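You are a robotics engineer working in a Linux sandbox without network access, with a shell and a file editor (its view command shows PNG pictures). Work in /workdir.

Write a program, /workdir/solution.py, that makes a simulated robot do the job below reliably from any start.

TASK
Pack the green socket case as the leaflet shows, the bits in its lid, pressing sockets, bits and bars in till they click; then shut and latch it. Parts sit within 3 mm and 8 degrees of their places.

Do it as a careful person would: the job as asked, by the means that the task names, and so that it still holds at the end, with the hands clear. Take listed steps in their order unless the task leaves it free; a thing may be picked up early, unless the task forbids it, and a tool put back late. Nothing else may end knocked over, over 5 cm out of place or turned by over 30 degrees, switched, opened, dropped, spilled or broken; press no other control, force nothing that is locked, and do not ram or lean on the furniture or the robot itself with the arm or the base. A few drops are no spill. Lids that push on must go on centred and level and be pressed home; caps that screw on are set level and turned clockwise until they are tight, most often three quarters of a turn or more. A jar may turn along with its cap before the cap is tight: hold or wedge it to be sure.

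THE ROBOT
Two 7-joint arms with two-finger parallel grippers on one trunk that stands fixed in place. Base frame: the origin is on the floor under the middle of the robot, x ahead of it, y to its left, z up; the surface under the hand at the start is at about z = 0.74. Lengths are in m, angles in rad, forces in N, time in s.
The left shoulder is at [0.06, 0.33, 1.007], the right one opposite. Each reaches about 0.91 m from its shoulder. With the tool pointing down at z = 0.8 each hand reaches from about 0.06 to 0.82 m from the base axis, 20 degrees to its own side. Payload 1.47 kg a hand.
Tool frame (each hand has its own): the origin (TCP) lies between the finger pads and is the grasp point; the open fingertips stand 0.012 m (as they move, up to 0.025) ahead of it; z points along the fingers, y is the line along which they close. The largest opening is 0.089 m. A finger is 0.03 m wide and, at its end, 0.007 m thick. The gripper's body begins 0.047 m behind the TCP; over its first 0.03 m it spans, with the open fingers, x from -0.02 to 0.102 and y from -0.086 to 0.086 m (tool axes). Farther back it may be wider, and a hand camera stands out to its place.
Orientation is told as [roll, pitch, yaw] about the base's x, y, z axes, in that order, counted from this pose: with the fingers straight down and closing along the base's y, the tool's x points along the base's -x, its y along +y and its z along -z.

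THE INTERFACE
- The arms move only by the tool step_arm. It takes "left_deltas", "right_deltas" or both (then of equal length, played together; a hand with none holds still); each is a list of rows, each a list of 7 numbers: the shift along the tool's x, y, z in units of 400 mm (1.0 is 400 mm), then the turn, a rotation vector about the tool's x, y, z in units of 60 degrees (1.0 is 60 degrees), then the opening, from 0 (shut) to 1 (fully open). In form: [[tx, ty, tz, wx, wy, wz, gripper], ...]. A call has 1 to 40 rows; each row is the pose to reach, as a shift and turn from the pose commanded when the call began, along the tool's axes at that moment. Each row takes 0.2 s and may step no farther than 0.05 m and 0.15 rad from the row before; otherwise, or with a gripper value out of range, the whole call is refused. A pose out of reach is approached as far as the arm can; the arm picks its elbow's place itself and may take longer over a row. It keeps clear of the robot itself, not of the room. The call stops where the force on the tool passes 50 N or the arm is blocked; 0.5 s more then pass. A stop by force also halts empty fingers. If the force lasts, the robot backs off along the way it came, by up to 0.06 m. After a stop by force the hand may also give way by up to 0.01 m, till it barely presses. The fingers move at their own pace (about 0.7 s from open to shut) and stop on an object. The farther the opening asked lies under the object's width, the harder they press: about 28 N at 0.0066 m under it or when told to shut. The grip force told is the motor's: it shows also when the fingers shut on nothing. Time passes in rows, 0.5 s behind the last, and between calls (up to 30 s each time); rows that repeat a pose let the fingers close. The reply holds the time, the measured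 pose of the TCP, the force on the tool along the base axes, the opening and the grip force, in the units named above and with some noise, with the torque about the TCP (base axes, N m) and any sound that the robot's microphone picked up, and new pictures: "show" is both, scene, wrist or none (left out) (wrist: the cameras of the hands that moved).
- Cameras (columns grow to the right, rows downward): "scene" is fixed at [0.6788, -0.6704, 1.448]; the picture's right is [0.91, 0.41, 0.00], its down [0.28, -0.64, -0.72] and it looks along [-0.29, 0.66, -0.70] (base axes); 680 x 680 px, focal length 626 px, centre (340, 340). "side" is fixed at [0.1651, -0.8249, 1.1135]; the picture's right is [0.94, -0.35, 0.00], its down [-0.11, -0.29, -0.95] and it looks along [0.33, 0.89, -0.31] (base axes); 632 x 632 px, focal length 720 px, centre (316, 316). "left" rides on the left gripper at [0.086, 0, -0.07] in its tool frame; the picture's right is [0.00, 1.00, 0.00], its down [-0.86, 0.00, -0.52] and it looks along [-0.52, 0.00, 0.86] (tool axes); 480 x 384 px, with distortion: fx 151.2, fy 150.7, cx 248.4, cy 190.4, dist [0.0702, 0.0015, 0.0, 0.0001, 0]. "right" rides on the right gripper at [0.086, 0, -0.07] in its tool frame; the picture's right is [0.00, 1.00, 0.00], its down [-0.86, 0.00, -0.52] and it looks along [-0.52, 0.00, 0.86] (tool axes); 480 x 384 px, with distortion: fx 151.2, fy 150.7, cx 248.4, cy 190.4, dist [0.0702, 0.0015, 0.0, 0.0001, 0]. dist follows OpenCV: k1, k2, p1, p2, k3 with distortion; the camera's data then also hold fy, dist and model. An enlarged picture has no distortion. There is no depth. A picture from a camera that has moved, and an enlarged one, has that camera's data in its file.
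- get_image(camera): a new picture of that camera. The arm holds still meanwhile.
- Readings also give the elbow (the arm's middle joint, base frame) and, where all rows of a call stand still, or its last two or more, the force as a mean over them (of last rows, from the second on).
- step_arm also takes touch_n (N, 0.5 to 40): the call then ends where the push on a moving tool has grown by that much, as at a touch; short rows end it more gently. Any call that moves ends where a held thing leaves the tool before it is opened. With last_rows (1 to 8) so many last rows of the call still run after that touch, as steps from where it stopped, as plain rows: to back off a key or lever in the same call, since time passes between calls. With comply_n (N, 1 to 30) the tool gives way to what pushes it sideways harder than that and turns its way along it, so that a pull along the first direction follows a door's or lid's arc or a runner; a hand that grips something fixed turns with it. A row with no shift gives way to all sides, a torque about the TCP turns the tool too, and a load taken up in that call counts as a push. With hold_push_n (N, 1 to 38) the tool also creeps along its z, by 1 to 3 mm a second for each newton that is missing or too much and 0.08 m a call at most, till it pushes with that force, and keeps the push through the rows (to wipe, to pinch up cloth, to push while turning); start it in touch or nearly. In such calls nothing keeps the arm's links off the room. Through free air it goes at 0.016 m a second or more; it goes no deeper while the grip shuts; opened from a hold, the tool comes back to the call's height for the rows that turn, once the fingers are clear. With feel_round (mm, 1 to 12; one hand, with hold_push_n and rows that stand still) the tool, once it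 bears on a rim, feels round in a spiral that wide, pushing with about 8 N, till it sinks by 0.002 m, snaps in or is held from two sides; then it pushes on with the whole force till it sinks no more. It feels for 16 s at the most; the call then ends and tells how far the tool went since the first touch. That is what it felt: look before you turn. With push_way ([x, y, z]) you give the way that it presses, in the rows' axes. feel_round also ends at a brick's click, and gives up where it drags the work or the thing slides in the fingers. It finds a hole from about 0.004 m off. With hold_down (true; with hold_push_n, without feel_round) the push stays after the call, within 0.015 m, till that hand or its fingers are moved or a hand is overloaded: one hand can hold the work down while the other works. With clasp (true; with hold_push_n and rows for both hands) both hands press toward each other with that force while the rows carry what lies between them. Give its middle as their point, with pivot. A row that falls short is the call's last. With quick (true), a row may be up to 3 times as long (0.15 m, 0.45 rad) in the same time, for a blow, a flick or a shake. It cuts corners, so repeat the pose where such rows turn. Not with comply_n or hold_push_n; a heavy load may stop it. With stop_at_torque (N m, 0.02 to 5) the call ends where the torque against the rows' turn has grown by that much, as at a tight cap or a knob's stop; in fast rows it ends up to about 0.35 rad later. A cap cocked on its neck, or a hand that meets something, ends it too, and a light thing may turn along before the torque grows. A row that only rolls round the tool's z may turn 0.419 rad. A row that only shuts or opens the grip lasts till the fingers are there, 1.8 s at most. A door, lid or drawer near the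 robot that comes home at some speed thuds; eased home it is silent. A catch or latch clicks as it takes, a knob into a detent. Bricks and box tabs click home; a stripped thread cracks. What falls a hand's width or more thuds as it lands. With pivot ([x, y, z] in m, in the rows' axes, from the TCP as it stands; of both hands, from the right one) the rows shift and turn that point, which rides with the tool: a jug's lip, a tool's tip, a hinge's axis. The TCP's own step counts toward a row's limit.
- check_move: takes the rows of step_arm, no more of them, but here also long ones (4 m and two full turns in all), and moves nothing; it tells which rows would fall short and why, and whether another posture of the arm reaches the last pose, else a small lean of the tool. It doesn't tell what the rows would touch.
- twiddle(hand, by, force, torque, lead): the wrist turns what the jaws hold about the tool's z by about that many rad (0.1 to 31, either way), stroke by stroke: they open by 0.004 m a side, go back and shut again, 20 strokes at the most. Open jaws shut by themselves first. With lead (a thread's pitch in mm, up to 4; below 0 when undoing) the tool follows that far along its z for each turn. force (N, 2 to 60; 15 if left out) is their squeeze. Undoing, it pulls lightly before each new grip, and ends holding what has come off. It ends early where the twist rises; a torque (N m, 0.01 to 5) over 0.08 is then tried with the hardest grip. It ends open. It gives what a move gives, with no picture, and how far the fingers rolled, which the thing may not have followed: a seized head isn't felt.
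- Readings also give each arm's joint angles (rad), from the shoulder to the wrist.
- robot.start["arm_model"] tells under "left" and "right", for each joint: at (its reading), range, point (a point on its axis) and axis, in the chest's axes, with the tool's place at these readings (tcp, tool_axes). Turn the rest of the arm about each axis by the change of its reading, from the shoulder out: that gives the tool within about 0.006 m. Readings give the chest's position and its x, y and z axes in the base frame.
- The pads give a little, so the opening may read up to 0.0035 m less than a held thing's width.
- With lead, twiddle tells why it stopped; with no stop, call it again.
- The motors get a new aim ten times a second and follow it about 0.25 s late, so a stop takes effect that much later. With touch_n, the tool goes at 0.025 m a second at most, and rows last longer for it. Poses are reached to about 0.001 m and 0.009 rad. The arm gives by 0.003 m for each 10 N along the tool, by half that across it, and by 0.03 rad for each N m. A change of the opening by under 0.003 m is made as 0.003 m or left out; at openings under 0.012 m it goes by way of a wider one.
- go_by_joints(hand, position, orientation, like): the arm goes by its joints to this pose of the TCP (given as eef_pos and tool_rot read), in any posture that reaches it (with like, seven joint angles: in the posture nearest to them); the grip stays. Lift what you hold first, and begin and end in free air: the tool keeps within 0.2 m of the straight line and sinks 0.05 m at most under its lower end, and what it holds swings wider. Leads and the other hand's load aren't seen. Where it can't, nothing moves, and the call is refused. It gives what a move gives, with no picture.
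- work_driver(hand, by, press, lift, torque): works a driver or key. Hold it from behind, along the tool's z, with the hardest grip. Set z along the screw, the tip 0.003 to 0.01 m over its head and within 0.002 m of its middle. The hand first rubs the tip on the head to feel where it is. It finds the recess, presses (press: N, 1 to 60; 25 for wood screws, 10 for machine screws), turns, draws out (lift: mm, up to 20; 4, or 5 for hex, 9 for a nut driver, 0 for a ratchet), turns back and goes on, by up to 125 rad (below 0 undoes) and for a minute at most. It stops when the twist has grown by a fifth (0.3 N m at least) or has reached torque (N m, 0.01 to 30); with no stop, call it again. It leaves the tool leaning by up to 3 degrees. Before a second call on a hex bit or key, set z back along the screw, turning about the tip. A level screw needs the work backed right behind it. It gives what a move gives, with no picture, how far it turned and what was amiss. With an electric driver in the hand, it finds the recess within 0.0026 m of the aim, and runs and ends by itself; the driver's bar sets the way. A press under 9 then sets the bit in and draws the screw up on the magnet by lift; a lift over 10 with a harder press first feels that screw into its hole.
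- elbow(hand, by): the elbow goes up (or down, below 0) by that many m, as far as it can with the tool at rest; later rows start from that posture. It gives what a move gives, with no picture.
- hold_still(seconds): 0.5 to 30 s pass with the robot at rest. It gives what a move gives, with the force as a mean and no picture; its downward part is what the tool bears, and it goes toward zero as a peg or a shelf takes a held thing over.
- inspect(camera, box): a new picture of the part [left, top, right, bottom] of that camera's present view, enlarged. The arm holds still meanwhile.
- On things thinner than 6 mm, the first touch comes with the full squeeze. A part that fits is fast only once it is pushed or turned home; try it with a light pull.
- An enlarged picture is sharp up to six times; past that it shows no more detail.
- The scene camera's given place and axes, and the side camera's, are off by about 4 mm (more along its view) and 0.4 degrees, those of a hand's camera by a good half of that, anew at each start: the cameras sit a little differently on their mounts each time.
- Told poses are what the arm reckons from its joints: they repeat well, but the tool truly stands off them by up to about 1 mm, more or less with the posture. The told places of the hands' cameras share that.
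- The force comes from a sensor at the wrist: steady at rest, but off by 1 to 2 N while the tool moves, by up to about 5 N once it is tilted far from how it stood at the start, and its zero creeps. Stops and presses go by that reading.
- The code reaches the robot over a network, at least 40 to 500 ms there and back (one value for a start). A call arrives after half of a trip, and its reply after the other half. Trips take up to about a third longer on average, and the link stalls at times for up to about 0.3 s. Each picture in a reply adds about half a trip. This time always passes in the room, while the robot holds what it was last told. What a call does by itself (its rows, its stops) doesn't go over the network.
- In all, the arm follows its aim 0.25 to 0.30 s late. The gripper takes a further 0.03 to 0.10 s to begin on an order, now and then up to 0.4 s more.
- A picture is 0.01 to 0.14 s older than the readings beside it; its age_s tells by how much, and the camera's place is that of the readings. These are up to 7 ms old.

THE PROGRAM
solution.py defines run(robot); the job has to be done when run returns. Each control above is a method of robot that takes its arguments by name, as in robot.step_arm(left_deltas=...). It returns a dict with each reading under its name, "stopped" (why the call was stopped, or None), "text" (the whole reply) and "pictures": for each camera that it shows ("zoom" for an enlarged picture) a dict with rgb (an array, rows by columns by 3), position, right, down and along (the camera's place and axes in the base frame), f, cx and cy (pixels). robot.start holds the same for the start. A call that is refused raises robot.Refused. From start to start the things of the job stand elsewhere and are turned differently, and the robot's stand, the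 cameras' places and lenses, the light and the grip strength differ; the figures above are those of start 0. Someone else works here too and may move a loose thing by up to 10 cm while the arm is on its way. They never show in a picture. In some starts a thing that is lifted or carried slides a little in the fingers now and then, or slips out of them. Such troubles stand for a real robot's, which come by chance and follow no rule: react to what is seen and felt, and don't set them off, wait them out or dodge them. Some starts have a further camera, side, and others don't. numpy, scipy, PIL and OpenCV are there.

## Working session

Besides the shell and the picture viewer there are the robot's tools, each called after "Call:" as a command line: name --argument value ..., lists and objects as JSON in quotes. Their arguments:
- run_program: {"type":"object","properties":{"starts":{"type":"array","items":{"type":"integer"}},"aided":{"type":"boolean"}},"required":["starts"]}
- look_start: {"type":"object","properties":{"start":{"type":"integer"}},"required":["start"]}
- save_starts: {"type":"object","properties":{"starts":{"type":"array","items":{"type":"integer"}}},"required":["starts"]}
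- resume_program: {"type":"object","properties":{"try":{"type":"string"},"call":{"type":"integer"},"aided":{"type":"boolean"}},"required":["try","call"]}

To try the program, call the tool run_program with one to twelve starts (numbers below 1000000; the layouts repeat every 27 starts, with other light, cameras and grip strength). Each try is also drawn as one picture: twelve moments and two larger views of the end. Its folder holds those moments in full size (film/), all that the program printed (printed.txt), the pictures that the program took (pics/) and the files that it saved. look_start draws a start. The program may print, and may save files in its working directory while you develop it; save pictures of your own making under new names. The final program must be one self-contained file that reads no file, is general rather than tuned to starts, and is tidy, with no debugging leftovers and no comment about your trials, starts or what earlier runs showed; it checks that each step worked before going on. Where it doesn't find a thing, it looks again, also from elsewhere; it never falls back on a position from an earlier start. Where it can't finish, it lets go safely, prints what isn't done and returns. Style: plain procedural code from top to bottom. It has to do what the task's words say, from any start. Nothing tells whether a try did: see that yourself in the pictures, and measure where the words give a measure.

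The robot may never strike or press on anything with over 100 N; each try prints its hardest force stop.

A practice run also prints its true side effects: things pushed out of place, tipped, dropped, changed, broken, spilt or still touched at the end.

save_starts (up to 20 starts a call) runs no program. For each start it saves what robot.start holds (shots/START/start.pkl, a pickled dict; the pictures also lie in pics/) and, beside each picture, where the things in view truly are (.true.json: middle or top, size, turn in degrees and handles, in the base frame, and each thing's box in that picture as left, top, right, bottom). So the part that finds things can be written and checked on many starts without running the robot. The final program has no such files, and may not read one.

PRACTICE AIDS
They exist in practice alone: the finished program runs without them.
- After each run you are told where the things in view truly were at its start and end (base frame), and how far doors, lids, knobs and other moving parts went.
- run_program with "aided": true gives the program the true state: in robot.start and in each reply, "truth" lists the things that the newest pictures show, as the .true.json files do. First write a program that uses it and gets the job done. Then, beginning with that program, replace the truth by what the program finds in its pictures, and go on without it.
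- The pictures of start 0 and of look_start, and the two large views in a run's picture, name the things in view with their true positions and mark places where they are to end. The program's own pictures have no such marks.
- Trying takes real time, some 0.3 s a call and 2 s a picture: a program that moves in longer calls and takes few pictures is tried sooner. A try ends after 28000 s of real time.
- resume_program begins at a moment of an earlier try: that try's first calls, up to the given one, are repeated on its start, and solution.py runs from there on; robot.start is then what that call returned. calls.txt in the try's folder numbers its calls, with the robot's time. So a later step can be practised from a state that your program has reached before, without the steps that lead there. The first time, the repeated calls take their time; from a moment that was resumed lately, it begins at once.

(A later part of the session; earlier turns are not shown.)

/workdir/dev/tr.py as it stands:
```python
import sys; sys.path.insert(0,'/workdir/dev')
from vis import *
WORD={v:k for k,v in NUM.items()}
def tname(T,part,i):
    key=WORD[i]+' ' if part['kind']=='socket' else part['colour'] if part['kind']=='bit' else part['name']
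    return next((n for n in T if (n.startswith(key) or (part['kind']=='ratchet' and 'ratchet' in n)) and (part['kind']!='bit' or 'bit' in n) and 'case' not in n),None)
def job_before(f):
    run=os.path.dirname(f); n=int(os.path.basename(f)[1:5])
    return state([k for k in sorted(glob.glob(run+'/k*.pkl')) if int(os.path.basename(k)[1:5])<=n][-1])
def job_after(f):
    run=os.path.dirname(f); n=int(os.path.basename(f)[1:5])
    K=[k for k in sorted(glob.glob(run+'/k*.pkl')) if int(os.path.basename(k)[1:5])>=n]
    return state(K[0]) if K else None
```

```bash
cd /workdir && cat src/70_handling.py src/75_seating.py src/90_main.py
```

```text
# ---------------------------------------------------------------- taking parts up and putting them down

def rise(job, hand, opening=None):
    glide(job, hand, raised(job[hand]["aim"]), opening, 0.015)


def ease_off(job, hand):
    """Take the push off without moving the tool."""
    arm = job[hand]
    play(job, hand, line(arm["aim"], moved_to(arm["aim"], arm["pose"][:3, 3]), 0.02))


def release(job, hand, margin):
    arm = job[hand]
    play(job, hand, [arm["aim"]], arm["width"] + 2 * margin)
    arm["part"] = None


def slide_clear(job, hand):
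    """Draw the held part out from under the latch flap, if it lies there."""
    arm = job[hand]
    ways = np.array([shift(*way) @ arm["aim"] for far in (0, 0.008, 0.016, 0.024, 0.032) for way in ring(0, far, 8)])
    free = clearance(case_blocks(job["case"])[:2], shift(z=0.004) @ ways, part_balls(arm["part"], arm["hold"])) > -0.003
    free[1:] &= clearance(obstacles(job, arm["part"]), ways[1:], gripper_balls(arm["width"])) > 0
    if free.argmax() > 0:
        feel(job, hand, shift(z=0.001) @ ways[free.argmax()], 6)


def holds_fast(job, hand):
    """Whether the gripped part stays in the case under a light pull."""
    arm = job[hand]
    start, extra_weight = arm["aim"], 2 if arm["part"]["kind"] == "ratchet" else 0
    feel(job, hand, shift(z=0.006) @ start, 5 + extra_weight)
    is_fast = arm["idle force"][2] - arm["force"][2] > 2.3 + extra_weight
    log("pull", arm["idle force"][2] - arm["force"][2])  #dev
    if is_fast:
        glide(job, hand, start, pace=0.002)
    return is_fast


def squared(hold):
    """A part's pose in the tool once the pads have centred it and laid it along or across themselves."""
    x, y, z = hold[:3, 0]
    goal = shift(hold[0, 3], 0, hold[2, 3])
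    goal[:3, 0] = unit(np.array((0, y, 0) if abs(y) > 0.8 else (x, 0, z)))
    return carried(hold, hold, goal)


def take(job, part, way):
    """Grip the part and lift it. Returns False if it lies otherwise than the way supposed, or holds fast."""
    hand = way["hand"]
    arm, supposed = job[hand], part["pose"]
    park(job, other(hand))
    part["failed grips"].append(way["tool"])
    travel(job, hand, way["tool"], way["opening"])
    sight_part(job, hand, part)
    tool = carried(way["tool"], supposed, part["pose"])
    room = clearance(obstacles(job, part), tool[None], gripper_balls(way["opening"]))[0]
    cramped = room < min(way["room"], MM) - MM
    if cramped or gap(supposed, part["pose"])[0] > 0.005 or skew(supposed, part["pose"]) > 10 * DEG:
        part["failed grips"].pop()
        return False
    settle(job, hand, shift(z=0.016 if is_upright(supposed) and not way["tips"] else 0.03) @ tool)
    arm["idle force"] = arm["force"]
    if feel(job, hand, tool, 5) and arm["pose"][2, 3] > tool[2, 3] + 0.002:
        job["stale"] = True
        raise Setback(f"the fingers met something over the {part['name']}")
    play(job, hand, [arm["aim"]], 0)
    if abs(arm["width"] - way["width"]) > min(0.005, way["width"] / 2):
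        if arm["width"] < 0.003:
            forget_place(part)
        play(job, hand, [arm["aim"]], way["opening"])
        raise Setback(f"the fingers did not close on the {part['name']}")
    arm["part"], arm["hold"] = part, squared(inverse(moved_to(tool, arm["pose"][:3, 3])) @ part["pose"])
    pose, seat, part["pose"] = part["pose"], job["case"] @ part["seat"], None
    if is_aloft(part, pose) and holds_fast(job, hand):
        release(job, hand, 0.002)
        part["seated"] = part["kind"] != "ratchet" and gap(pose, seat)[0] < 0.005 and skew(pose, seat) < 12 * DEG
        part["pose"] = seat if part["seated"] else pose
    else:
        part["failed grips"].pop()
        slide_clear(job, hand)
    rise(job, hand)
    return arm["part"] is not None


def ways_to_drag(job, part):
    """Poses of shut fingertips on top of the part, and shifts that bring it to where it can be gripped."""
    pose, blocks, ways = part["pose"], obstacles(job, part), []
    axis = pose[:3, 0]
    top = colour_spot(part, pose) + part["width"] / 2 * UP
    if is_upright(pose):
        top = pose[:3, 3] + part["length"] / 2 * axis * np.sign(axis[2])
    tools = np.array([tool_pose(top + tip_reach(0) * UP, heading(axis) + yaw * DEG) @ shift(x)
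                      for yaw in range(0, 360, 45) for x in (0, 0.01, -0.01)])
    slacks = {hand: reach(job, hand, tools) for hand in HANDS}
    start = min(clearance(blocks, shift(z=0.002)[None], part_balls(part, pose))[0], 0)
    for direction in ring(0, 1, 16) @ job["case"][:3, :3].T:
        room = np.ones(len(tools))
        for far in range(0, 49, 4):
            move = shift(*far * MM * direction)
            room = np.minimum(room, clearance(blocks, move @ tools, gripper_balls(0)))
            if room.max() < 0 or clearance(blocks, shift(z=0.002)[None] @ move, part_balls(part, pose)) < start - 0.002:
                break
            grips = usable_grips(job, part, move @ pose, 1.2 * MM) if far > 4 else []
            for hand in HANDS if grips else ():
                costs = strain(room, slacks[hand], 0) + grips[0]["cost"] + far / 20 - abs(direction @ axis)
                ways += [{"hand": hand, "tool": tool, "move": move, "cost": cost + 50 * norm((tool[:3, 3] - top)[:2])}
                         for tool, cost in zip(tools, costs) if cost < np.inf]
            if grips and grips[0]["cost"] < 2:
                break
    return sorted(ways, key=lambda way: way["cost"])


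def drag_free(job, part):
    """Drag a part that the fingers cannot get round to a place where they can."""
    examine(job, hand_by(job, part["pose"]), part)
    ways = [] if usable_grips(job, part, part["pose"], 0.7 * MM) else ways_to_drag(job, part)
    if ways:
        hand, tool, move = (ways[0][key] for key in ("hand", "tool", "move"))
        log("--- drag", part["name"], hand, fmt(move[:2, 3]), "cost %.1f" % ways[0]["cost"])  #dev
        park(job, other(hand))
        travel(job, hand, tool, 0)
        settle(job, hand, shift(z=0.02) @ tool)
        feel(job, hand, shift(z=-0.008) @ tool, 3)
        glide(job, hand, shift(z=-0.0025) @ job[hand]["aim"])
        feel(job, hand, move @ job[hand]["aim"], 8)
        dragged = shift(*(job[hand]["pose"] - tool)[:2, 3])
        part["pose"], part["failed grips"] = dragged @ part["pose"], []
        rise(job, hand)


def put_down(job, hand, way):
    """Set the held part on the table."""
    arm = job[hand]
    part = arm["part"]
    travel(job, hand, way["goal"])
    sight_held(job, hand)
    tool = carried(way["goal"], way["goal"] @ arm["hold"], way["rest"])
    glide(job, hand, shift(z=0.03) @ tool, pace=0.015)
    for _ in range(3):
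        touched = feel(job, hand, shift(z=-0.012) @ tool, 3.5)
        log("put down at", fmt(arm["pose"][2, 3] - tool[2, 3]))  #dev
        if arm["pose"][2, 3] < tool[2, 3] + 0.003:
            break
    if not touched or arm["pose"][2, 3] > tool[2, 3] + 0.006:
        job["stale"] = True
        raise Setback("there is no bare table where the part was to be put down")
    release(job, hand, (way["opening"] - way["width"]) / 2)
    part["pose"] = way["rest"]
    rise(job, hand)


def free_hand(job, hand):
    """After a setback: lift the hand, and put down what it still holds, at another spot each time that fails."""
    arm = job[hand]
    tried = [arm["aim"][:2, 3]]
    for _ in range(8):
        try:
            play(job, hand, line(arm["aim"], raised(arm["aim"]), 0.015))
            if not arm["part"]:
                return
            grip = {"hand": hand, "tool": arm["aim"], "width": arm["width"], "opening": arm["width"] + 0.01,
                    "tips": False, "cost": 0}
            ways = [way for way in ways_to_put_down(job, arm["part"], arm["aim"] @ arm["hold"], [grip], 0)
                    if norm(way["rest"][:2, 3] - tried).min() > 0.04]
            if ways and len(tried) < 4:
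                tried.append(ways[0]["rest"][:2, 3])
                put_down(job, hand, ways[0])
            else:
                feel(job, hand, shift(z=-0.09) @ arm["aim"], 3)
                release(job, hand, 0.005)
        except (Setback, job["robot"].Refused) as setback:
            print(f"Setback in freeing the {hand} hand: {setback}")


def back_away(job, hand):
    """Open the fingers, draw them back and lift the hand."""
    arm = job[hand]
    if not arm["parked"]:
        ease_off(job, hand)
        play(job, hand, [arm["aim"]], max(arm["opening"], 0.022))
        play(job, hand, line(arm["aim"], arm["aim"] @ shift(z=-0.035), 0.005))
        play(job, hand, line(arm["aim"], raised(arm["aim"], TABLE + 0.13), 0.015))


# ---------------------------------------------------------------- seating parts in the case

# How far over its seat a part may first touch and still be in line with it.
FIRST_TOUCH = {"socket": 10.5 * MM, "bar": 9.5 * MM, "ratchet": 5.5 * MM, "bit": 3 * MM}


def fingertips(arm):
    return apply(arm["pose"], (0, 0, tip_reach(0)))


def push_step(arm, direction, distance, correction):
    """The aim that pushes a little harder along the direction and takes the sideways part of the correction."""
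    way = give(arm, direction) if -arm["force"] @ direction > 3 else direction
    return shift(*(distance * way + correction - direction * (correction @ direction))) @ arm["aim"]


def press_down(job, hand, most, lowest):
    """Press straight down from a touch till there is a click, the force is reached or the tool is that low."""
    arm = job[hand]
    touched = fingertips(arm)
    for _ in range(18):
        if job["clicked"] or arm["force"][2] > most or arm["pose"][2, 3] < lowest:
            break
        distance = 0.004 if arm["force"][2] < most / 3 else 0.0025
        if play(job, hand, [push_step(arm, -UP, distance, 0.7 * (touched - fingertips(arm)))]):
            break
    ease_off(job, hand)


def seat_spot(part):
    return part["seat"][:3, 3] * (1, 1, 0)


def line_up(job, hand, in_case, ahead):
    """Bring the held part just over its seat by sight. Returns the tool's pose with the part in the seat."""
    arm = job[hand]
    part = arm["part"]
    for _ in range(5):
        track_case(job, hand, seat_spot(part), 0.07 if part["length"] < 0.07 else 0.1)
        sight_held(job, hand)
        goal = job["case"] @ in_case
        tool = carried(goal, goal @ arm["hold"], job["case"] @ shift(ahead) @ part["seat"])
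        if gap(tool, goal)[0] > 0.012 or gap(tool, goal)[1] > 15 * DEG:
            raise Setback(f"the {part['name']} has slid in the fingers")
        over = shift(z=0.018) @ tool
        if gap(over, arm["pose"])[0] < 0.004:
            return tool
        if norm((over - arm["pose"])[:2, 3]) > 0.015:
            travel(job, hand, over)
        else:
            settle(job, hand, over)
    raise Setback(f"the {part['name']} does not line up with its seat")


def touch_down(job, hand, tool, start):
    """Lower the held part from that height till it touches, anew if the arm has strayed. Returns how high it is."""
    arm = job[hand]
    for _ in range(4):
        settle(job, hand, shift(z=start) @ tool)
        feel(job, hand, shift(z=-0.002) @ tool, 3)
        strayed = (arm["pose"] - tool)[:3, 3]
        log("contact", arm["part"]["name"], fmt(job["case"][:3, :3].T @ strayed))  #dev
        if norm(strayed[:2]) < 0.7 * MM or strayed[2] < 0.007:
            break
    return strayed[2]


def sits_on_peg(job, hand):
    """Whether the held socket stands upright over its peg."""
    arm = job[hand]
    track_case(job, hand, seat_spot(arm["part"]), 0.07)
    sight_held(job, hand)
    pose, seat = arm["pose"] @ arm["hold"], job["case"] @ arm["part"]["seat"]
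    log("on peg", fmt(job["case"][:3, :3].T @ (pose - seat)[:3, 3]), "%.1f deg" % (skew(pose, seat) / DEG))  #dev
    return norm((pose - seat)[:2, 3]) < 0.003 and skew(pose, seat) < 10 * DEG


def lay_in(job, hand, goal):
    """Lay the held part into its seat, or start a socket on its peg, and let go."""
    arm = job[hand]
    part, in_case = arm["part"], inverse(job["case"]) @ goal
    travel(job, hand, goal)
    for attempt in range(3):
        tool = line_up(job, hand, in_case, (0.5 + attempt) * MM if part["kind"] == "bit" else 0)
        job["clicked"] = False
        is_in = touch_down(job, hand, tool, 0.012 if part["kind"] == "socket" else 0.015) < FIRST_TOUCH[part["kind"]]
        if is_in and part["kind"] == "socket":
            press_down(job, hand, 14, tool[2, 3] + 0.0048)
            is_in = job["clicked"] or sits_on_peg(job, hand)
        if is_in and part["kind"] == "bit" and not job["clicked"]:
            to_back_stop = -(2.5 + attempt) * MM * job["case"][:3, 0]
            glide(job, hand, shift(*to_back_stop) @ arm["aim"], pace=0.001)
            ease_off(job, hand)
        if is_in:
            return release(job, hand, 0.002 if part["kind"] in ("socket", "ratchet") else 0.003)
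        glide(job, hand, shift(z=0.018) @ arm["aim"], pace=0.005)
    raise Setback(f"the {part['name']} does not go into its seat")


def lean_on_peg(job, hand, socket):
    """How far the top of a socket that stands loosely on its peg lies off the peg's line."""
    foot = job["case"] @ shift(*seat_spot(socket)[:2], 0.012)
    view = photograph(job, hand, part_solid(socket, job["case"] @ socket["seat"], 22))
    leaning = [foot @ turn(*lean) @ turn(y=-90 * DEG) @ shift(0.014)
               for angle in (0.1, 0.3, 0.5) for lean in ring(0, angle, 8)]
    pose, score = fit([view], socket["model"], leaning, (1, 1, 0.7, 4, 4, 0), hidden=finger_solids(view), rounds=16)
    log("lean", fmt(pose[:2, 0], 1 / DEG, 0), "%.2f" % score)  #dev
    dump(job, "lean", view=view, name=socket["name"], pose=pose, score=score)  #dev
    if score < 0.45:
        socket["pose"] = None
        raise Setback(f"the {socket['name']} has fallen off its peg")
    return (apply(pose, (socket["length"] / 2, 0, 0)) - foot[:3, 3])[:2]


def feel_top(job, hand, part, along, up, aside=np.zeros(2)):
    """Set the shut fingertips on that spot of the part, and draw it over its place if it leans aside.
    Returns how far it stands over its place in the seat."""
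    arm = job[hand]
    x, y = apply(job["case"] @ part["seat"], (along, 0, 0))[:2] + aside
    tool = tool_pose((x, y, TABLE + part["seat"][2, 3] + up + tip_reach(0)), yaw_and_lean(arm["aim"])[0])
    glide(job, hand, raised(arm["aim"], tool[2, 3] + 0.014), pace=0.015)
    glide(job, hand, shift(z=0.014) @ tool, pace=0.015)
    play(job, hand, [arm["aim"]], 0)
    if not feel(job, hand, shift(z=-0.005) @ tool, 4):
        raise Setback(f"the {part['name']} is not under the fingers")
    if norm(aside) > 0.003:
        bearing_down = shift(z=-0.003) @ arm["aim"]
        follow(job, hand, [bearing_down] * 3 + line(bearing_down, shift(*-aside) @ bearing_down, 0.0015))
    log("top at", fmt(arm["pose"][2, 3] - tool[2, 3]))  #dev
    return arm["pose"][2, 3] - tool[2, 3]


def press_socket(job, hand, socket):
    """Press the socket down its peg with the fingertips till it clicks, each time that it stands straight."""
    for _ in range(5):
        if job["clicked"]:
            break
        height = feel_top(job, hand, socket, 0, socket["length"] / 2, lean_on_peg(job, hand, socket))
        if height < 0.007 or height < 0.0105 and norm(lean_on_peg(job, hand, socket)) < 0.003:
            press_down(job, hand, 40, job[hand]["pose"][2, 3] - height - 0.005)
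    return job["clicked"]


def press_into_clips(job, hand, part):
    """Press a bit or bar down with the fingertips till it clicks, unless it lies too high to be in line."""
    end = part["length"] / 2
    places = [(-0.016, 0.0086)] if part["kind"] == "bit" else [(0, 0.006), (0.012 - end, 0.0085), (end - 0.02, 0.006)]
    for along, up in places:
        height = 0 if job["clicked"] else feel_top(job, hand, part, along, up)
        if job["clicked"] or height > 0.005:
            break
        press_down(job, hand, 40, job[hand]["pose"][2, 3] - height - 0.005)
    return job["clicked"]


def rub_home(job, hand, ratchet):
    """Rub the ratchet's head round with the fingertips till it has sunk into its ring; tells whether it has."""
    for widest in (0.003, 0.004, 0.005, 0.006, None):
        height = feel_top(job, hand, ratchet, -0.0855, 0.013)
        if height < 0.0022 or widest is None:
            return height < 0.0022
        bearing_down = shift(z=-0.0025) @ job[hand]["aim"]
        spiral = [aside for radius in np.arange(0.001, widest + 1e-4, 0.001) for aside in ring(0, radius, 8)]
        play(job, hand, [shift(*aside) @ bearing_down for aside in [(0, 0), *spiral, (0, 0)]])


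def lies_in_seat(job, hand, part):
    """Whether the part is seen to lie in its seat."""
    track_case(job, hand, seat_spot(part), 0.1)
    seat = job["case"] @ part["seat"]
    view = photograph(job, hand, part_solid(part, seat, 12))
    pose, score = fit([view], part["model"], [seat] * 12, (2, 2, 0.7, 0.7, 0.7, 1.5), hidden=finger_solids(view))
    log("seated", part["name"], fmt((inverse(job["case"]) @ pose - part["seat"])[:3, 3]), "%.1f deg %.2f" % (skew(pose, seat) / DEG, score))  #dev
    dump(job, "seated", view=view, name=part["name"], pose=pose, score=score)  #dev
    return score > 0.45 and gap(pose, seat)[0] < 0.003 and skew(pose, seat) < 3 * DEG


def seat_part(job, hand, goal):
    """Lay the held part into its seat and press it home; the ratchet only lies there."""
    part = job[hand]["part"]
    lay_in(job, hand, goal)
    part["pose"] = job["case"] @ part["seat"]
    bring_home = {"socket": press_socket, "ratchet": rub_home}.get(part["kind"], press_into_clips)
    part["seated"] = bring_home(job, hand, part)
    rise(job, hand)
    log("=====", part["name"], "clicked", part["seated"])  #dev
    if not part["seated"]:
        raise Setback(f"the {part['name']} has not gone home")


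# ---------------------------------------------------------------- the job

def begin(robot):
    start = robot.start
    chest = shift(*start["chest position"])
    chest[:3, :3] = np.transpose(start["chest axes"])
    job = {"robot": robot, "parts": leaflet_parts(), "surveys": 0, "stale": True, "clicked": False,
           "shut": False, "latched": False}
    for hand in HANDS:
        job[hand] = {"chest": chest, "part": None, "parked": False, "mount_error": np.zeros(3), "mount errors": [],
                     "model": {key: np.array(value, float) for key, value in start["arm_model"][hand].items()}}
    note_readings(job, start)
    for hand in HANDS:
        arm, lens = job[hand], start["pictures"][hand]
        arm.update(aim=arm["pose"], opening=min(arm["width"], FULL_OPENING), lens=lens, cast=colour_cast(lens),
                   mount=inverse(arm["pose"]) @ camera_pose(lens))
    return job


def pack(job, part):
    """Bring one part into its seat, looking again after each setback."""
    setbacks, part["not at"], part["failed grips"] = 0, [], []
    for _ in range(24):
        if part["seated"] or setbacks == 7:
            break
        checkpoint(job)  #dev
        try:
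            if job["stale"] or part["pose"] is None:
                survey(job)
                if part["pose"] is None or part["score"] < 0.55:
                    search_case(job, part)
            if part["pose"] is None:
                raise Setback(f"the {part['name']} is not in view")
            make_room(job, part)
            way = next_move(job, part)
            log("--- move", part["name"], way["hand"], fmt(yaw_and_lean(way["tool"])[1], 1 / DEG, 0), "cost %.1f" % way["cost"], "seat" if way["rest"] is None else fmt(way["rest"][:3, 3]))  #dev
            if take(job, part, way):
                if way["rest"] is None:
                    seat_part(job, way["hand"], way["goal"])
                else:
                    put_down(job, way["hand"], way)
        except (Setback, job["robot"].Refused) as setback:
            print(f"Setback with the {part['name']}: {setback}")
            log("!!!!!", setback)  #dev
            setbacks += 1
            for hand in HANDS:
                free_hand(job, hand)


def check_packing(job):
    """Look whether the ratchet, which no clip holds, still lies in its seat."""
    ratchet = next(part for part in job["parts"] if part["kind"] == "ratchet")
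    hand = hand_by(job, job["case"])
    fly(job, hand, camera_over(job[hand], apply(job["case"], (0.01, 0, 0)), 0.15, heading(job["case"][:, 0])), 0.08)
    [lies_in_seat(job, hand, part) for part in job["parts"]]  #dev
    if not lies_in_seat(job, hand, ratchet):
        ratchet["seated"], ratchet["pose"] = False, None
        pack(job, ratchet)
    if not ratchet["seated"]:
        raise Setback("the ratchet has left its seat")


def close_case(job):
    """Shut and latch the case, looking again after each setback."""
    for _ in range(5):
        if job["latched"]:
            break
        checkpoint(job)  #dev
        try:
            if job["stale"]:
                survey(job)
            if job["shut"]:
                sight_shut_case(job, other(latch_stance(job)[0]))
            else:
                check_packing(job)
                draw_case(job, lid_in_reach)
                shut_lid(job)
            checkpoint(job)  #dev
            latch(job)
        except (Setback, job["robot"].Refused) as setback:
            print(f"Setback with the lid: {setback}")
            log("!!!!!", setback)  #dev
            job["stale"] = True
            for hand in HANDS:
                back_away(job, hand)


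def run(robot):
    robot = Counting(robot)  #dev
    job = begin(robot)
    for part in job["parts"] * 3:
        pack(job, part)
    if all(part["seated"] for part in job["parts"]):
        close_case(job)
    for hand in HANDS:
        try:
            park(job, hand)
        except (Setback, robot.Refused) as setback:
            print(f"The {hand} hand is lifted but not parked: {setback}")
    left_out = [part["name"] for part in job["parts"] if not part["seated"]]
    if left_out:
        print("Not done: the case is still open, and these are not packed:", ", ".join(left_out))
    elif not job["latched"]:
        print("Not done: the case is packed but not", "latched." if job["shut"] else "shut.")
    else:
        print("The case is packed, shut and latched.")
```

```bash
cd /workdir && cat exp/drop1.py exp/res.py; cat dev/allsurv.py; ls exp
```

```text
real_seat_part = seat_part
DROP = np.random.default_rng(int(time.time() * 1000) % 100000)


def seat_part(job, hand, goal):
    arm = job[hand]
    part = arm["part"]
    if part.get("dropped"):
        return real_seat_part(job, hand, goal)
    part["dropped"] = True
    start, spot = arm["aim"], goal
    if DROP.random() < 0.6:
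        ways = [pose for pose in line(start, raised(goal), 0.005) if off_case(job["case"], pose[:3, 3]) < -0.01]
        spot = ways[DROP.integers(len(ways))]
    travel(job, hand, spot)
    log("DROP", part["name"], fmt(apply(inverse(job["case"]), arm["pose"][:3, 3])))
    release(job, hand, 0.003)
    play(job, hand, [arm["aim"]] * 5)
    job["dropped"] = part["name"]
    raise Setback("dropped")


def print(*a):
    pass


def run(robot):
    job = begin(Counting(robot))
    for part in job["parts"]:
        pack(job, part)
        log("RESULT", part["name"], part["seated"])


def resumed(robot, kfile):
    import pickle
    robot = Counting(robot)
    job = pickle.load(open("/workdir/runs/" + kfile, "rb"))
    models = {p["name"]: p["model"] for p in leaflet_parts()}
    for p in job["parts"]:
        p["model"] = models[p["name"]]
    job["robot"] = robot
    note_readings(job, robot.hold_still(seconds=0.5))
    for hand in HANDS:
        arm = job[hand]
        arm["aim"], arm["opening"] = arm["pose"], min(arm["width"], FULL_OPENING)
        arm["lens"]["rgb"] = np.zeros((384, 480, 3), np.uint8)
    return job
"""allsurv.py k n GLOB..: all surveys redone and compared with the next good sighting"""
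import sys,time; sys.path.insert(0,'/workdir/dev')
from tr import *
L=[]; sol.log=lambda *a: L.append(a)
if os.environ.get('X'): exec(os.environ['X'])
k,n=map(int,sys.argv[1:3]); out=[]
for run in sorted(sum((glob.glob('/workdir/runs/'+g) for g in sys.argv[3:]),[]))[k::n]:
    S=[]
    for f in sorted(glob.glob(run+'/d*_sight.pkl')):
        d=pickle.load(open(f,'rb'))
        if d['score']>.52: S.append((f,d['name'],d['pose']))
    for f in sorted(glob.glob(run+'/d*_survey.pkl'))[:6]:
        d,V=views_in(f); job=job_before(f); t=time.time(); L.clear()
        if 'room' not in job: job['room']=find_room(V[:24])
        for p in job['parts']: p.setdefault('last at',None); p['not at']=[]
        place_case(job,job_after(f)['case']) if 0 else place_case(job,find_case(job,V[:24])); find_parts(job,V); bad=[]
        for p in job['parts']:
            s=next((s[2] for s in S if s[0]>f and s[1]==p['name']),None)
            if p['seated'] or s is None or is_aloft(p,s): continue
            if p['pose'] is None: bad.append(p['name']+' None')
            elif gap(p['pose'],s)[0]>.012: bad.append('%s %d %.2f'%(p['name'],gap(p['pose'],s)[0]*1000,p['score']))
            else: out.append((p['name'],p['score']))
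        if bad: print(f[-20:-11],'%.0fs'%(time.time()-t),bad,flush=True)
for name in dict(out): 
    a=np.percentile([s for n_,s in out if n_==name],[0,10,50])
    if a[0]<.53: print(name,a)
common.py
drop1.py
ins1.py
ins2.py
ins3.py
latch1.py
latch2.py
lid1.py
lid2.py
photo.py
rat1.py
res.py
short.py
survey0.py
tip1.py
tip2.py
```

```bash
cd /workdir && cat src/10_geometry.py src/20_arm.py src/30_pictures.py src/35_fit.py
```

```text
"""Pack the socket case, then shut and latch it."""
import itertools
import time  #dev

import cv2
import numpy as np
from scipy import ndimage, optimize
from scipy.spatial.transform import Rotation

MM = 0.001
DEG = np.pi / 180
HANDS = ("left", "right")


class Setback(Exception):
    """A step did not work out; the caller looks again and starts it anew."""


# ---------------------------------------------------------------- geometry

UP = np.array([0.0, 0.0, 1.0])
DOWN = np.diag([-1.0, 1.0, -1.0, 1.0])


def shift(x=0.0, y=0.0, z=0.0):
    pose = np.eye(4)
    pose[:3, 3] = x, y, z
    return pose


def turn(x=0.0, y=0.0, z=0.0):
    pose = np.eye(4)
    pose[:3, :3] = cv2.Rodrigues(np.array([x, y, z], float))[0]
    return pose


def inverse(pose):
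    return np.linalg.inv(pose)


def moved_to(pose, position):
    return shift(*(position - pose[:3, 3])) @ pose


def apply(pose, points):
    return np.asarray(points, float) @ pose[:3, :3].T + pose[:3, 3]


def rotation_vector(pose):
    return Rotation.from_matrix(pose[..., :3, :3]).as_rotvec()


def norm(vectors):
    return np.linalg.norm(vectors, axis=-1)


def unit(vectors):
    return vectors / np.maximum(norm(vectors), 1e-12)[..., None]


def wrap(angle):
    return (angle + np.pi) % (2 * np.pi) - np.pi


def heading(vector):
    return np.arctan2(vector[1], vector[0])


def gap(a, b):
    """Distance and angle between two poses."""
    cosine = (np.sum(a[:3, :3] * b[:3, :3]) - 1) / 2
    return norm(a[:3, 3] - b[:3, 3]), np.arccos(np.clip(cosine, -1, 1))


def tool_pose(position, yaw, lean=(0.0, 0.0)):
    return shift(*position) @ turn(z=yaw) @ turn(lean[0], lean[1]) @ DOWN


def yaw_and_lean(pose):
    upright = pose @ DOWN
    yaw = np.arctan2(upright[1, 0] - upright[0, 1], upright[0, 0] + upright[1, 1])
    return yaw, rotation_vector(turn(z=-yaw) @ upright)[:2]


def line(start, end, pace=0.04, winding=0):
    """Tool poses from start to end, a row apart; winding adds whole turns about the vertical."""
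    (yaw0, lean0), (yaw1, lean1) = yaw_and_lean(start), yaw_and_lean(end)
    sweep = wrap(yaw1 - yaw0) + 2 * np.pi * winding
    way = end[:3, 3] - start[:3, 3]
    rows = int(np.ceil(max(norm(way) / pace, np.hypot(sweep, 1.3 * norm(lean1 - lean0)) / 0.135, 1)))
    return [tool_pose(start[:3, 3] + t * way, yaw0 + t * sweep, lean0 + t * (lean1 - lean0))
            for t in np.arange(1, rows + 1) / rows]


# ---------------------------------------------------------------- the arms

FULL_OPENING = 0.089


def tip_reach(opening):
    """How far the fingertips stand ahead of the TCP; they swing on links 55 mm long."""
    return np.sqrt(0.055 ** 2 - (opening / 2 - 0.009) ** 2) - 0.030


def listen(job, reply):
    sounds = " ".join(row for row in reply["text"].split("\n") if row.startswith("heard"))
    job["clicked"] |= "snap" in sounds or "click" in sounds


def note_readings(job, reply):
    for hand in HANDS:
        arm = job[hand]
        pose = shift(*reply[hand + "_eef_pos"])
        pose[:3, :3] = Rotation.from_euler("xyz", reply[hand + "_tool_rot"]).as_matrix()
        arm["pose"] = pose @ DOWN
        arm["joints"] = np.array(reply[hand + "_joint angles"], float)
        arm["force"] = np.array(reply[hand + "_ft_force"], float)
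        arm["width"] = float(reply[hand + "_gripper_width"])


def forward(arm, joints):
    """Tool poses, joint places and joint axes for a batch of joint angles."""
    model = arm["model"]
    rotation = np.tile(arm["chest"][:3, :3], (len(joints), 1, 1))
    offset = np.tile(arm["chest"][:3, 3], (len(joints), 1))
    places, axes = [], []
    for point, axis, angle in zip(model["point"], unit(model["axis"]), (joints - model["at"]).T):
        places.append(rotation @ point + offset)
        axes.append(rotation @ axis)
        rotation = rotation @ Rotation.from_rotvec(angle[:, None] * axis).as_matrix()
        offset = places[-1] - rotation @ point
    poses = np.tile(np.eye(4), (len(joints), 1, 1))
    poses[:, :3, :3] = rotation @ model["tool_axes"].T
    poses[:, :3, 3] = rotation @ model["tcp"] + offset
    return poses, np.stack(places, 1), np.stack(axes, 1)


def solve_joints(arm, joints, goals, rounds):
    """Least-motion inverse kinematics: the joints, what is left of the error, and the joint places."""
    for _ in range(rounds + 1):
        poses, places, axes = forward(arm, joints)
        error = np.hstack([goals[:, :3, 3] - poses[:, :3, 3],
                           0.3 * rotation_vector(goals[:, :3, :3] @ poses[:, :3, :3].transpose(0, 2, 1))])
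        if norm(error).max() < 0.5 * MM:
            break
        columns = np.concatenate([np.cross(axes, poses[:, None, :3, 3] - places), 0.3 * axes], 2)
        square = columns.transpose(0, 2, 1) @ columns + 1e-4 * np.eye(6)
        step = (columns @ np.linalg.solve(square, error[..., None]))[..., 0]
        joints = joints + step / np.maximum(np.abs(step).max(1, keepdims=True) / 0.4, 1)
    return joints, norm(error), places


def easy_postures(arm, goals):
    """The elbow-up joints for each goal, reached from a posture that faces it."""
    model = arm["model"]
    outward = goals[:, :3, 3] - 0.25 * goals[:, :3, 2] - apply(arm["chest"], model["point"][0])
    bearing = heading(outward.T)
    upright = goals @ DOWN
    yaw = np.arctan2(upright[:, 1, 0] - upright[:, 0, 1], upright[:, 0, 0] + upright[:, 1, 1])
    sense = np.sign(model["axis"][0][2])
    seeds = np.tile([0.0, 0.2, 0.0, 1.9, 0.0, 1.04, 0.0], (len(goals), 1))
    seeds[:, 0] = sense * bearing
    seeds[:, 6] = sense * wrap(bearing - yaw + np.pi)
    joints, error, places = solve_joints(arm, seeds, goals, 14)
    joints[:, 6] = wrap(joints[:, 6])
    return joints, error, places


def slack(arm, joints, error):
    """How far postures are from the joints' ends and from a stretched elbow, in rad; below 0 if out of reach."""
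    low, high = arm["model"]["range"].T
    room = np.minimum(joints - low, high - joints)
    room[:, 3] = np.minimum(joints[:, 3] - 0.45, 2 * (high[3] - joints[:, 3]) + 0.05)
    return np.where(error < 2 * MM, room.min(1), -1.0)


def arm_line(arm, tools):
    """Points along the arm, from the shoulder to the fingers, with the tool at each of these poses."""
    places = np.concatenate([easy_postures(arm, tools)[2], tools[:, None, :3, 3]], axis=1)
    return np.linspace(places[:, :-1], places[:, 1:], 8).reshape(-1, 3)


def row_to(arm, pose):
    change = inverse(arm["aim"]) @ pose
    return [*map(float, change[:3, 3] / 0.4), *map(float, rotation_vector(change) / (60 * DEG)),
            arm["opening"] / FULL_OPENING]


def play(job, hand, poses, opening=None, **options):
    """Send the tool through the poses, a row each. Returns why it stopped, or None."""
    arm = job[hand]
    if opening is not None:
        arm["opening"] = float(np.clip(opening, 0, FULL_OPENING))
    for first in range(0, len(poses), 40):
        rows = [row_to(arm, pose) for pose in poses[first:first + 40]]
        reply = job["robot"].step_arm(**{hand + "_deltas": rows}, **options)
        note_readings(job, reply)
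        listen(job, reply)
        arm["aim"] = poses[first + len(rows) - 1]
        distance, angle = gap(arm["aim"], arm["pose"])
        log_move(job, hand, reply, len(rows), options)  #dev
        fell_short = distance - 1.2 * MM * norm(arm["force"]) > 6 * MM or angle > 0.1
        if reply["stopped"] or fell_short:
            arm["aim"] = arm["pose"] if angle > 0.02 else moved_to(arm["aim"], arm["pose"][:3, 3])
        if arm["part"] and arm["width"] < 0.003:
            arm["part"]["last at"], arm["part"] = arm["pose"][:3, 3], None
            raise Setback("it has slipped out of the fingers")
        if reply["stopped"] or fell_short:
            return reply["stopped"] or "the arm fell short"
    return None


def give(arm, direction):
    """Where to aim, per metre of over-travel, so that the springy arm pushes purely along the direction."""
    poses, places, axes = forward(arm, arm["joints"][None])
    columns = np.cross(axes[0], apply(poses[0], [0, 0, 0.025]) - places[0])
    way = columns.T @ columns @ direction
    return 0.3 * direction + 0.7 * way / (way @ direction)


# ---------------------------------------------------------------- pictures

# Two mixes of red, green and blue in which the checks of the tablecloth cancel out.
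UNCHECKED = np.array([[-0.548, 0.458, 1.090], [-0.624, 1.619, -0.995]], np.float32)
# Middle of the hue and its half width in degrees, and the least saturation.
HUES = {"red": (3, 8, 0.42), "orange": (21, 8, 0.50), "yellow": (50, 11, 0.42), "green": (133, 21, 0.28),
        "blue": (227, 10, 0.3), "purple": (275, 16, 0.30), "pink": (339, 12, 0.22),
        "shell": (146, 18, 0.20), "cloth": (204, 12, 0.12), "floor": (28, 12, 0.16)}
LAYERS = ["edge", *HUES, "white", "dark", "chrome", "busy"]
EDGE_BINS = 8


def camera_pose(picture):
    pose = shift(*picture["position"])
    axes = np.stack([picture["right"], picture["down"], picture["along"]], 1)
    pose[:3, :3] = Rotation.from_matrix(axes).as_matrix()
    return pose


def colour_cast(picture):
    """How the camera shows grey things, as red, green and blue relative to green."""
    colours = np.float32(cv2.blur(np.asarray(picture["rgb"]), (4, 4))[::4, ::4]).reshape(-1, 3)
    colours = colours[(colours.max(1) < 245) & (colours.min(1) > 30)]
    shares, cast = colours / colours[:, 1:2], np.ones(3, np.float32)
    for tinted in (0.4, 0.25, 0.15):
        cast = np.median([cast, *shares[np.ptp(shares / cast, axis=1) < tinted]], axis=0)
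    return cast


def ring(centre, radius, count=12):
    angles = np.arange(count) * 2 * np.pi / count
    return np.asarray(centre) + radius * np.stack([np.cos(angles), np.sin(angles), 0 * angles], 1)


def photograph(job, hand, points):
    """An enlarged picture of the points, taken by the hand's camera."""
    arm = job[hand]
    lens = arm["lens"]
    seen = apply(inverse(arm["pose"] @ arm["mount"]), points)
    flat = np.clip(seen[:, :2] / np.maximum(seen[:, 2:], 0.02), -2, 2)
    square = (flat ** 2).sum(1, keepdims=True)
    flat *= 1 + lens["dist"][0] * square + lens["dist"][1] * square ** 2
    pixels = flat * [lens["f"], lens["fy"]] + [lens["cx"], lens["cy"]]
    size = np.array(lens["rgb"].shape[1::-1])
    half = size / 2 * np.clip((np.ptp(pixels, axis=0) / size).max(), 1 / 6, 0.8)
    middle = np.clip((pixels.min(0) + pixels.max(0)) / 2, half, size - half)
    box = [int(round(side)) for side in (*(middle - half), *(middle + half))]
    reply = job["robot"].inspect(camera=hand, box=box)
    listen(job, reply)
    picture = reply["pictures"]["zoom"]
    arm["pose"] = camera_pose(picture) @ inverse(arm["mount"])
    return {"rgb": np.asarray(picture["rgb"]), "f": picture["f"], "centre": np.array([picture["cx"], picture["cy"]]),
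            "camera": shift(*arm["pose"][:3, :3] @ arm["mount_error"]) @ camera_pose(picture),
            "tool": arm["pose"], "width": arm["width"], "cast": arm["cast"], "layers": {}}


def project(view, points):
    """Pixel places and depths of the points."""
    seen = (points - view["camera"][:3, 3]) @ view["camera"][:3, :3]
    depth = np.maximum(seen[..., 2], 0.01)
    return seen[..., :2] * (view["f"] / depth)[..., None] + (view["centre"] - 0.5), depth


def ramp(value, low, high):
    return np.clip((value - low) / (high - low), 0, 1)


def balanced(view):
    """The view's colours without the camera's cast; overexposed parts stay white."""
    return np.float32(np.minimum(view["rgb"] / view["cast"], 255 / view["cast"].max()))


def develop(view):
    """Colours, and edges other than those of the cloth's pattern."""
    soft = cv2.GaussianBlur(balanced(view), (0, 0), 1.0)
    mixes = soft @ UNCHECKED.T
    level = cv2.GaussianBlur(soft.max(2), (0, 0), 3) + 25
    slopes = np.stack([cv2.Sobel(mixes, -1, 1, 0), cv2.Sobel(mixes, -1, 0, 1)], -1)
    strength = norm(slopes)
    slope = np.where(strength[..., :1] > strength[..., 1:], slopes[:, :, 0], slopes[:, :, 1]) / level[..., None]
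    across, down = (np.ascontiguousarray(1000 * part, np.int16) for part in np.moveaxis(slope, 2, 0))
    view["layers"].update(hsv=np.float16(cv2.cvtColor(soft, cv2.COLOR_RGB2HSV)), plain=np.float16(mixes[..., 0]),
                          direction=np.float16(np.arctan2(slope[..., 0], -slope[..., 1])),
                          lines=cv2.Canny(across, down, 170, 300, L2gradient=True) > 0)


def likeness(view, name):
    """How well each pixel fits the name, from 0 to 1."""
    layers = view["layers"]
    hue, saturation, value = np.float32(np.moveaxis(layers["hsv"], 2, 0))
    if name == "white":
        return ramp(saturation, 0.3, 0.2) * (1 - likeness(view, "dark"))
    if name == "dark":
        brightest = cv2.blur(cv2.dilate(value, np.ones((61, 61), np.uint8)), (61, 61))
        return ramp(value / np.maximum(brightest, 1), 0.55, 0.35)
    if name == "chrome":
        return ramp(saturation, 0.3, 0.2) * ramp(value / (np.percentile(value, 25) + 5), 1.5, 2.0)
    if name == "busy":
        plain = np.uint8(np.clip(layers["plain"], 0, 255))
        ground = cv2.medianBlur(plain, 101)
        contrast = cv2.blur(cv2.absdiff(plain, ground) / (np.float32(ground) + 20), (9, 9))
        texture = cv2.blur(np.float32(layers["lines"]), (31, 31))
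        return ramp(contrast, 0.04, 0.12) * ramp(texture, 0.04, 0.07) * (1 - likeness(view, "cloth"))
    middle, half, least = HUES[name]
    off = np.abs((hue - middle + 180) % 360 - 180)
    return ramp(off, half + 2, half - 2) * ramp(saturation, least - 0.06, least + 0.06) * ramp(value, 20, 35)


def edge_distances(view):
    """For each direction, how many pixels each pixel lies from the nearest edge that runs that way."""
    lines, direction = view["layers"]["lines"], np.float32(view["layers"]["direction"])
    near = [np.abs(wrap(2 * direction - 2 * np.pi * i / EDGE_BINS)) < 48 * DEG for i in range(EDGE_BINS)]
    return np.stack([cv2.distanceTransform(np.uint8(~(lines & chosen)), cv2.DIST_L2, 5) for chosen in near])


def layer(view, name):
    """The likeness from 0 to 255, or for "edge" the distances in quarters of a pixel; kept as bytes."""
    layers = view["layers"]
    if not layers:
        develop(view)
    if name not in layers:
        values = 4 * np.minimum(edge_distances(view), 63) if name == "edge" else 255 * likeness(view, name)
        layers[name] = np.uint8(values + 0.5)
    return layers[name]


def clear_pixels(view, solids):
    """The pixels that none of the solids, given by their corners, cover."""
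    clear = np.zeros(view["rgb"].shape[:2], np.uint8)
    clear[3:-3, 3:-3] = 1
    for corners in solids:
        hull = cv2.convexHull(np.int32(np.clip(project(view, corners)[0], -9000, 9000)))
        cv2.fillConvexPoly(clear, hull, 0)
    return clear > 0


# ---------------------------------------------------------------- fitting models to pictures
# A model is a table of marks. Each has a place, the direction of its edge, the direction from which it can be
# seen, a radius by which it lies out on a round body's outline, the layer that it is to match, and a weight.

def marks(points, weight, match="edge", along=(1, 0, 0), facing=(0, 0, 0), radius=0.0):
    table = np.zeros((len(points), 12))
    table[:, :3], table[:, 3:6], table[:, 6:9] = np.asarray(points) * MM, unit(np.asarray(along, float)), facing
    table[:, 9:] = radius * MM, LAYERS.index(match), weight / len(points)
    return table


def stroke(start, end, weight, count=6, facing=(0, 0, 0)):
    return marks(np.linspace(start, end, 2 * count + 1)[1::2], weight, "edge", np.subtract(end, start), facing)


def circle(centre, radius, weight, count=16):
    spokes = ring(0, 1, count)
    return marks(centre + radius * spokes, weight, along=np.cross(spokes, (0, 0, 1)))


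def frame(x0, x1, y0, y1, z, weight, count=3):
    corners = [(x0, y0, z), (x1, y0, z), (x1, y1, z), (x0, y1, z)]
    return np.vstack([stroke(corners[i - 1], corners[i], weight / 4, count) for i in range(4)])


def patch(xs, ys, z, weight, match):
    return marks(list(itertools.product(xs, ys, [z])), weight, match)


def flanks(x0, x1, radius, weight, match="edge", count=8):
    """Both outlines of a cylinder that lies along x."""
    axis = np.linspace((x0, 0, 0), (x1, 0, 0), count)
    return np.vstack([marks(axis, weight / 2, match, radius=side * radius) for side in (1, -1)])


def hoop(x, radius, weight, match="edge", face=0, count=20):
    """A circle round x: on the cylinder's side, or on the end face that looks toward face * x."""
    spokes = np.roll(ring(0, 1, count), 1, axis=1)
    return marks((x, 0, 0) + radius * spokes, weight, match, np.cross(spokes, (1, 0, 0)),
                 (face, 0, 0) if face else spokes)


def placed(model, pose, scale=1.0):
    """The model moved to the pose, with its weights scaled."""
    directions = model[:, 3:9].reshape(-1, 2, 3) @ pose[:3, :3].T
    return np.hstack([apply(pose, model[:, :3]), directions.reshape(-1, 6), model[:, 9:] * (1, 1, scale)])


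def pixel_index(view, pixels):
    rows, columns = view["rgb"].shape[:2]
    whole = (pixels + 0.5).astype(int)
    return np.clip(whole[..., 1], 0, rows - 1) * columns + np.clip(whole[..., 0], 0, columns - 1)


def aspect(view, clear, model, poses):
    """For each pose: where the marks lie on the body, which face the camera, which show, and their edges' bins."""
    rotations, places = poses[:, :3, :3], poses[:, None, :3, 3]
    to_eye = (view["camera"][:3, 3] - places) @ rotations - model[:, :3]
    sideways = np.cross(model[:, 3:6], to_eye)
    points = model[:, :3] + sideways * (model[:, 9] / np.sqrt(np.maximum(norm(sideways) ** 2 - model[:, 9] ** 2,
                                                                         1e-6)))[..., None]
    pixels = project(view, points @ rotations.transpose(0, 2, 1) + places)[0]
    ahead = project(view, (points + MM * model[:, 3:6]) @ rotations.transpose(0, 2, 1) + places)[0] - pixels
    bins = np.round(np.arctan2(ahead[..., 1], ahead[..., 0]) / np.pi * EDGE_BINS).astype(int) % EDGE_BINS
    turned_to_eye = (unit(to_eye) * model[:, 6:9]).sum(-1) >= 0.2 * norm(model[:, 6:9])
    return points, turned_to_eye, turned_to_eye & clear.ravel()[pixel_index(view, pixels)], bins


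def agreement(views, clears, model, poses, tolerance, share):
    """How well the poses, in groups that lie near their first, match the views: about 0 to 1."""
    total, possible = 0.0, 0.03 * np.abs(model[:, 11]).sum()
    for view, clear in zip(views, clears):
        points, facing, shown, bins = aspect(view, clear, model, poses[:, 0])
        pixels, depth = project(view, points[:, None] @ poses[..., :3, :3].swapaxes(2, 3) + poses[..., None, :3, 3])
        index = pixel_index(view, pixels)
        weights = (shown * model[:, 11])[:, None]
        possible = possible + np.maximum(weights, 0).sum(-1)
        for number in np.unique(model[:, 10]).astype(int):
            chosen = model[:, 10] == number
            values = layer(view, LAYERS[number]).ravel()
            if number == 0:
                distance = values[index[..., chosen] + clear.size * bins[:, None, chosen]] / np.float32(4)
                match = 1 / (1 + (distance / (0.7 + tolerance * view["f"] / depth[:, :1, chosen])) ** 2)
            else:
                match = values[index[..., chosen]] / np.float32(255)
            total = total + (match * weights[..., chosen]).sum(-1)
    return total / np.maximum(possible, share * (facing @ np.maximum(model[:, 11], 0))[:, None])


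def fit(views, model, guesses, spread, axes=np.eye(4), hidden=(), rounds=12, share=0.0):
    """The pose near one of the guesses that matches the views best, and its agreement.

    spread tells how far it may lie from a guess: three shifts in mm and three turns in degrees along the axes.
    hidden lists solids that stand before the thing; share is how much of it has to show for a full score."""
    random = np.random.default_rng(0)
    clears = [clear_pixels(view, hidden) for view in views]
    guesses = np.reshape(guesses, (-1, 4, 4))
    scale = np.array(spread) * np.repeat([MM, DEG], 3)
    offsets = np.zeros((len(guesses), 6))
    reach = max(scale[:3].max(), MM)
    for step in np.geomspace(1, 0.12 * MM / reach, rounds):
        tries = random.normal(size=(len(guesses), 48 if len(guesses) > 4 else 160, 6)) * step * (scale > 0)
        tries *= random.uniform(size=(*tries.shape[:2], 1)) * 1.2 + 0.2
        tries[:, 0] = 0
        tries += offsets[:, None]
        changes = (tries * scale).reshape(-1, 2, 3) @ axes[:3, :3].T
        poses = np.repeat(guesses, tries.shape[1], axis=0)
        poses[:, :3, 3] += changes[:, 0]
        poses[:, :3, :3] = Rotation.from_rotvec(changes[:, 1]).as_matrix() @ poses[:, :3, :3]
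        poses = poses.reshape(len(guesses), -1, 4, 4)
        scores = np.vstack([agreement(views, clears, model, poses[i:i + 8], 0.25 * MM + 0.4 * step * reach, share)
                            for i in range(0, len(poses), 8)])
        scores -= 0.002 * norm(tries) ** 2
        best = scores.argmax(1)
        kept = np.argsort(-scores.max(1))[:max(2, int(0.7 * len(guesses)))]
        guesses, offsets = guesses[kept], tries[kept, best[kept]]
    return poses[kept[0], best[kept[0]]], scores.max()
```

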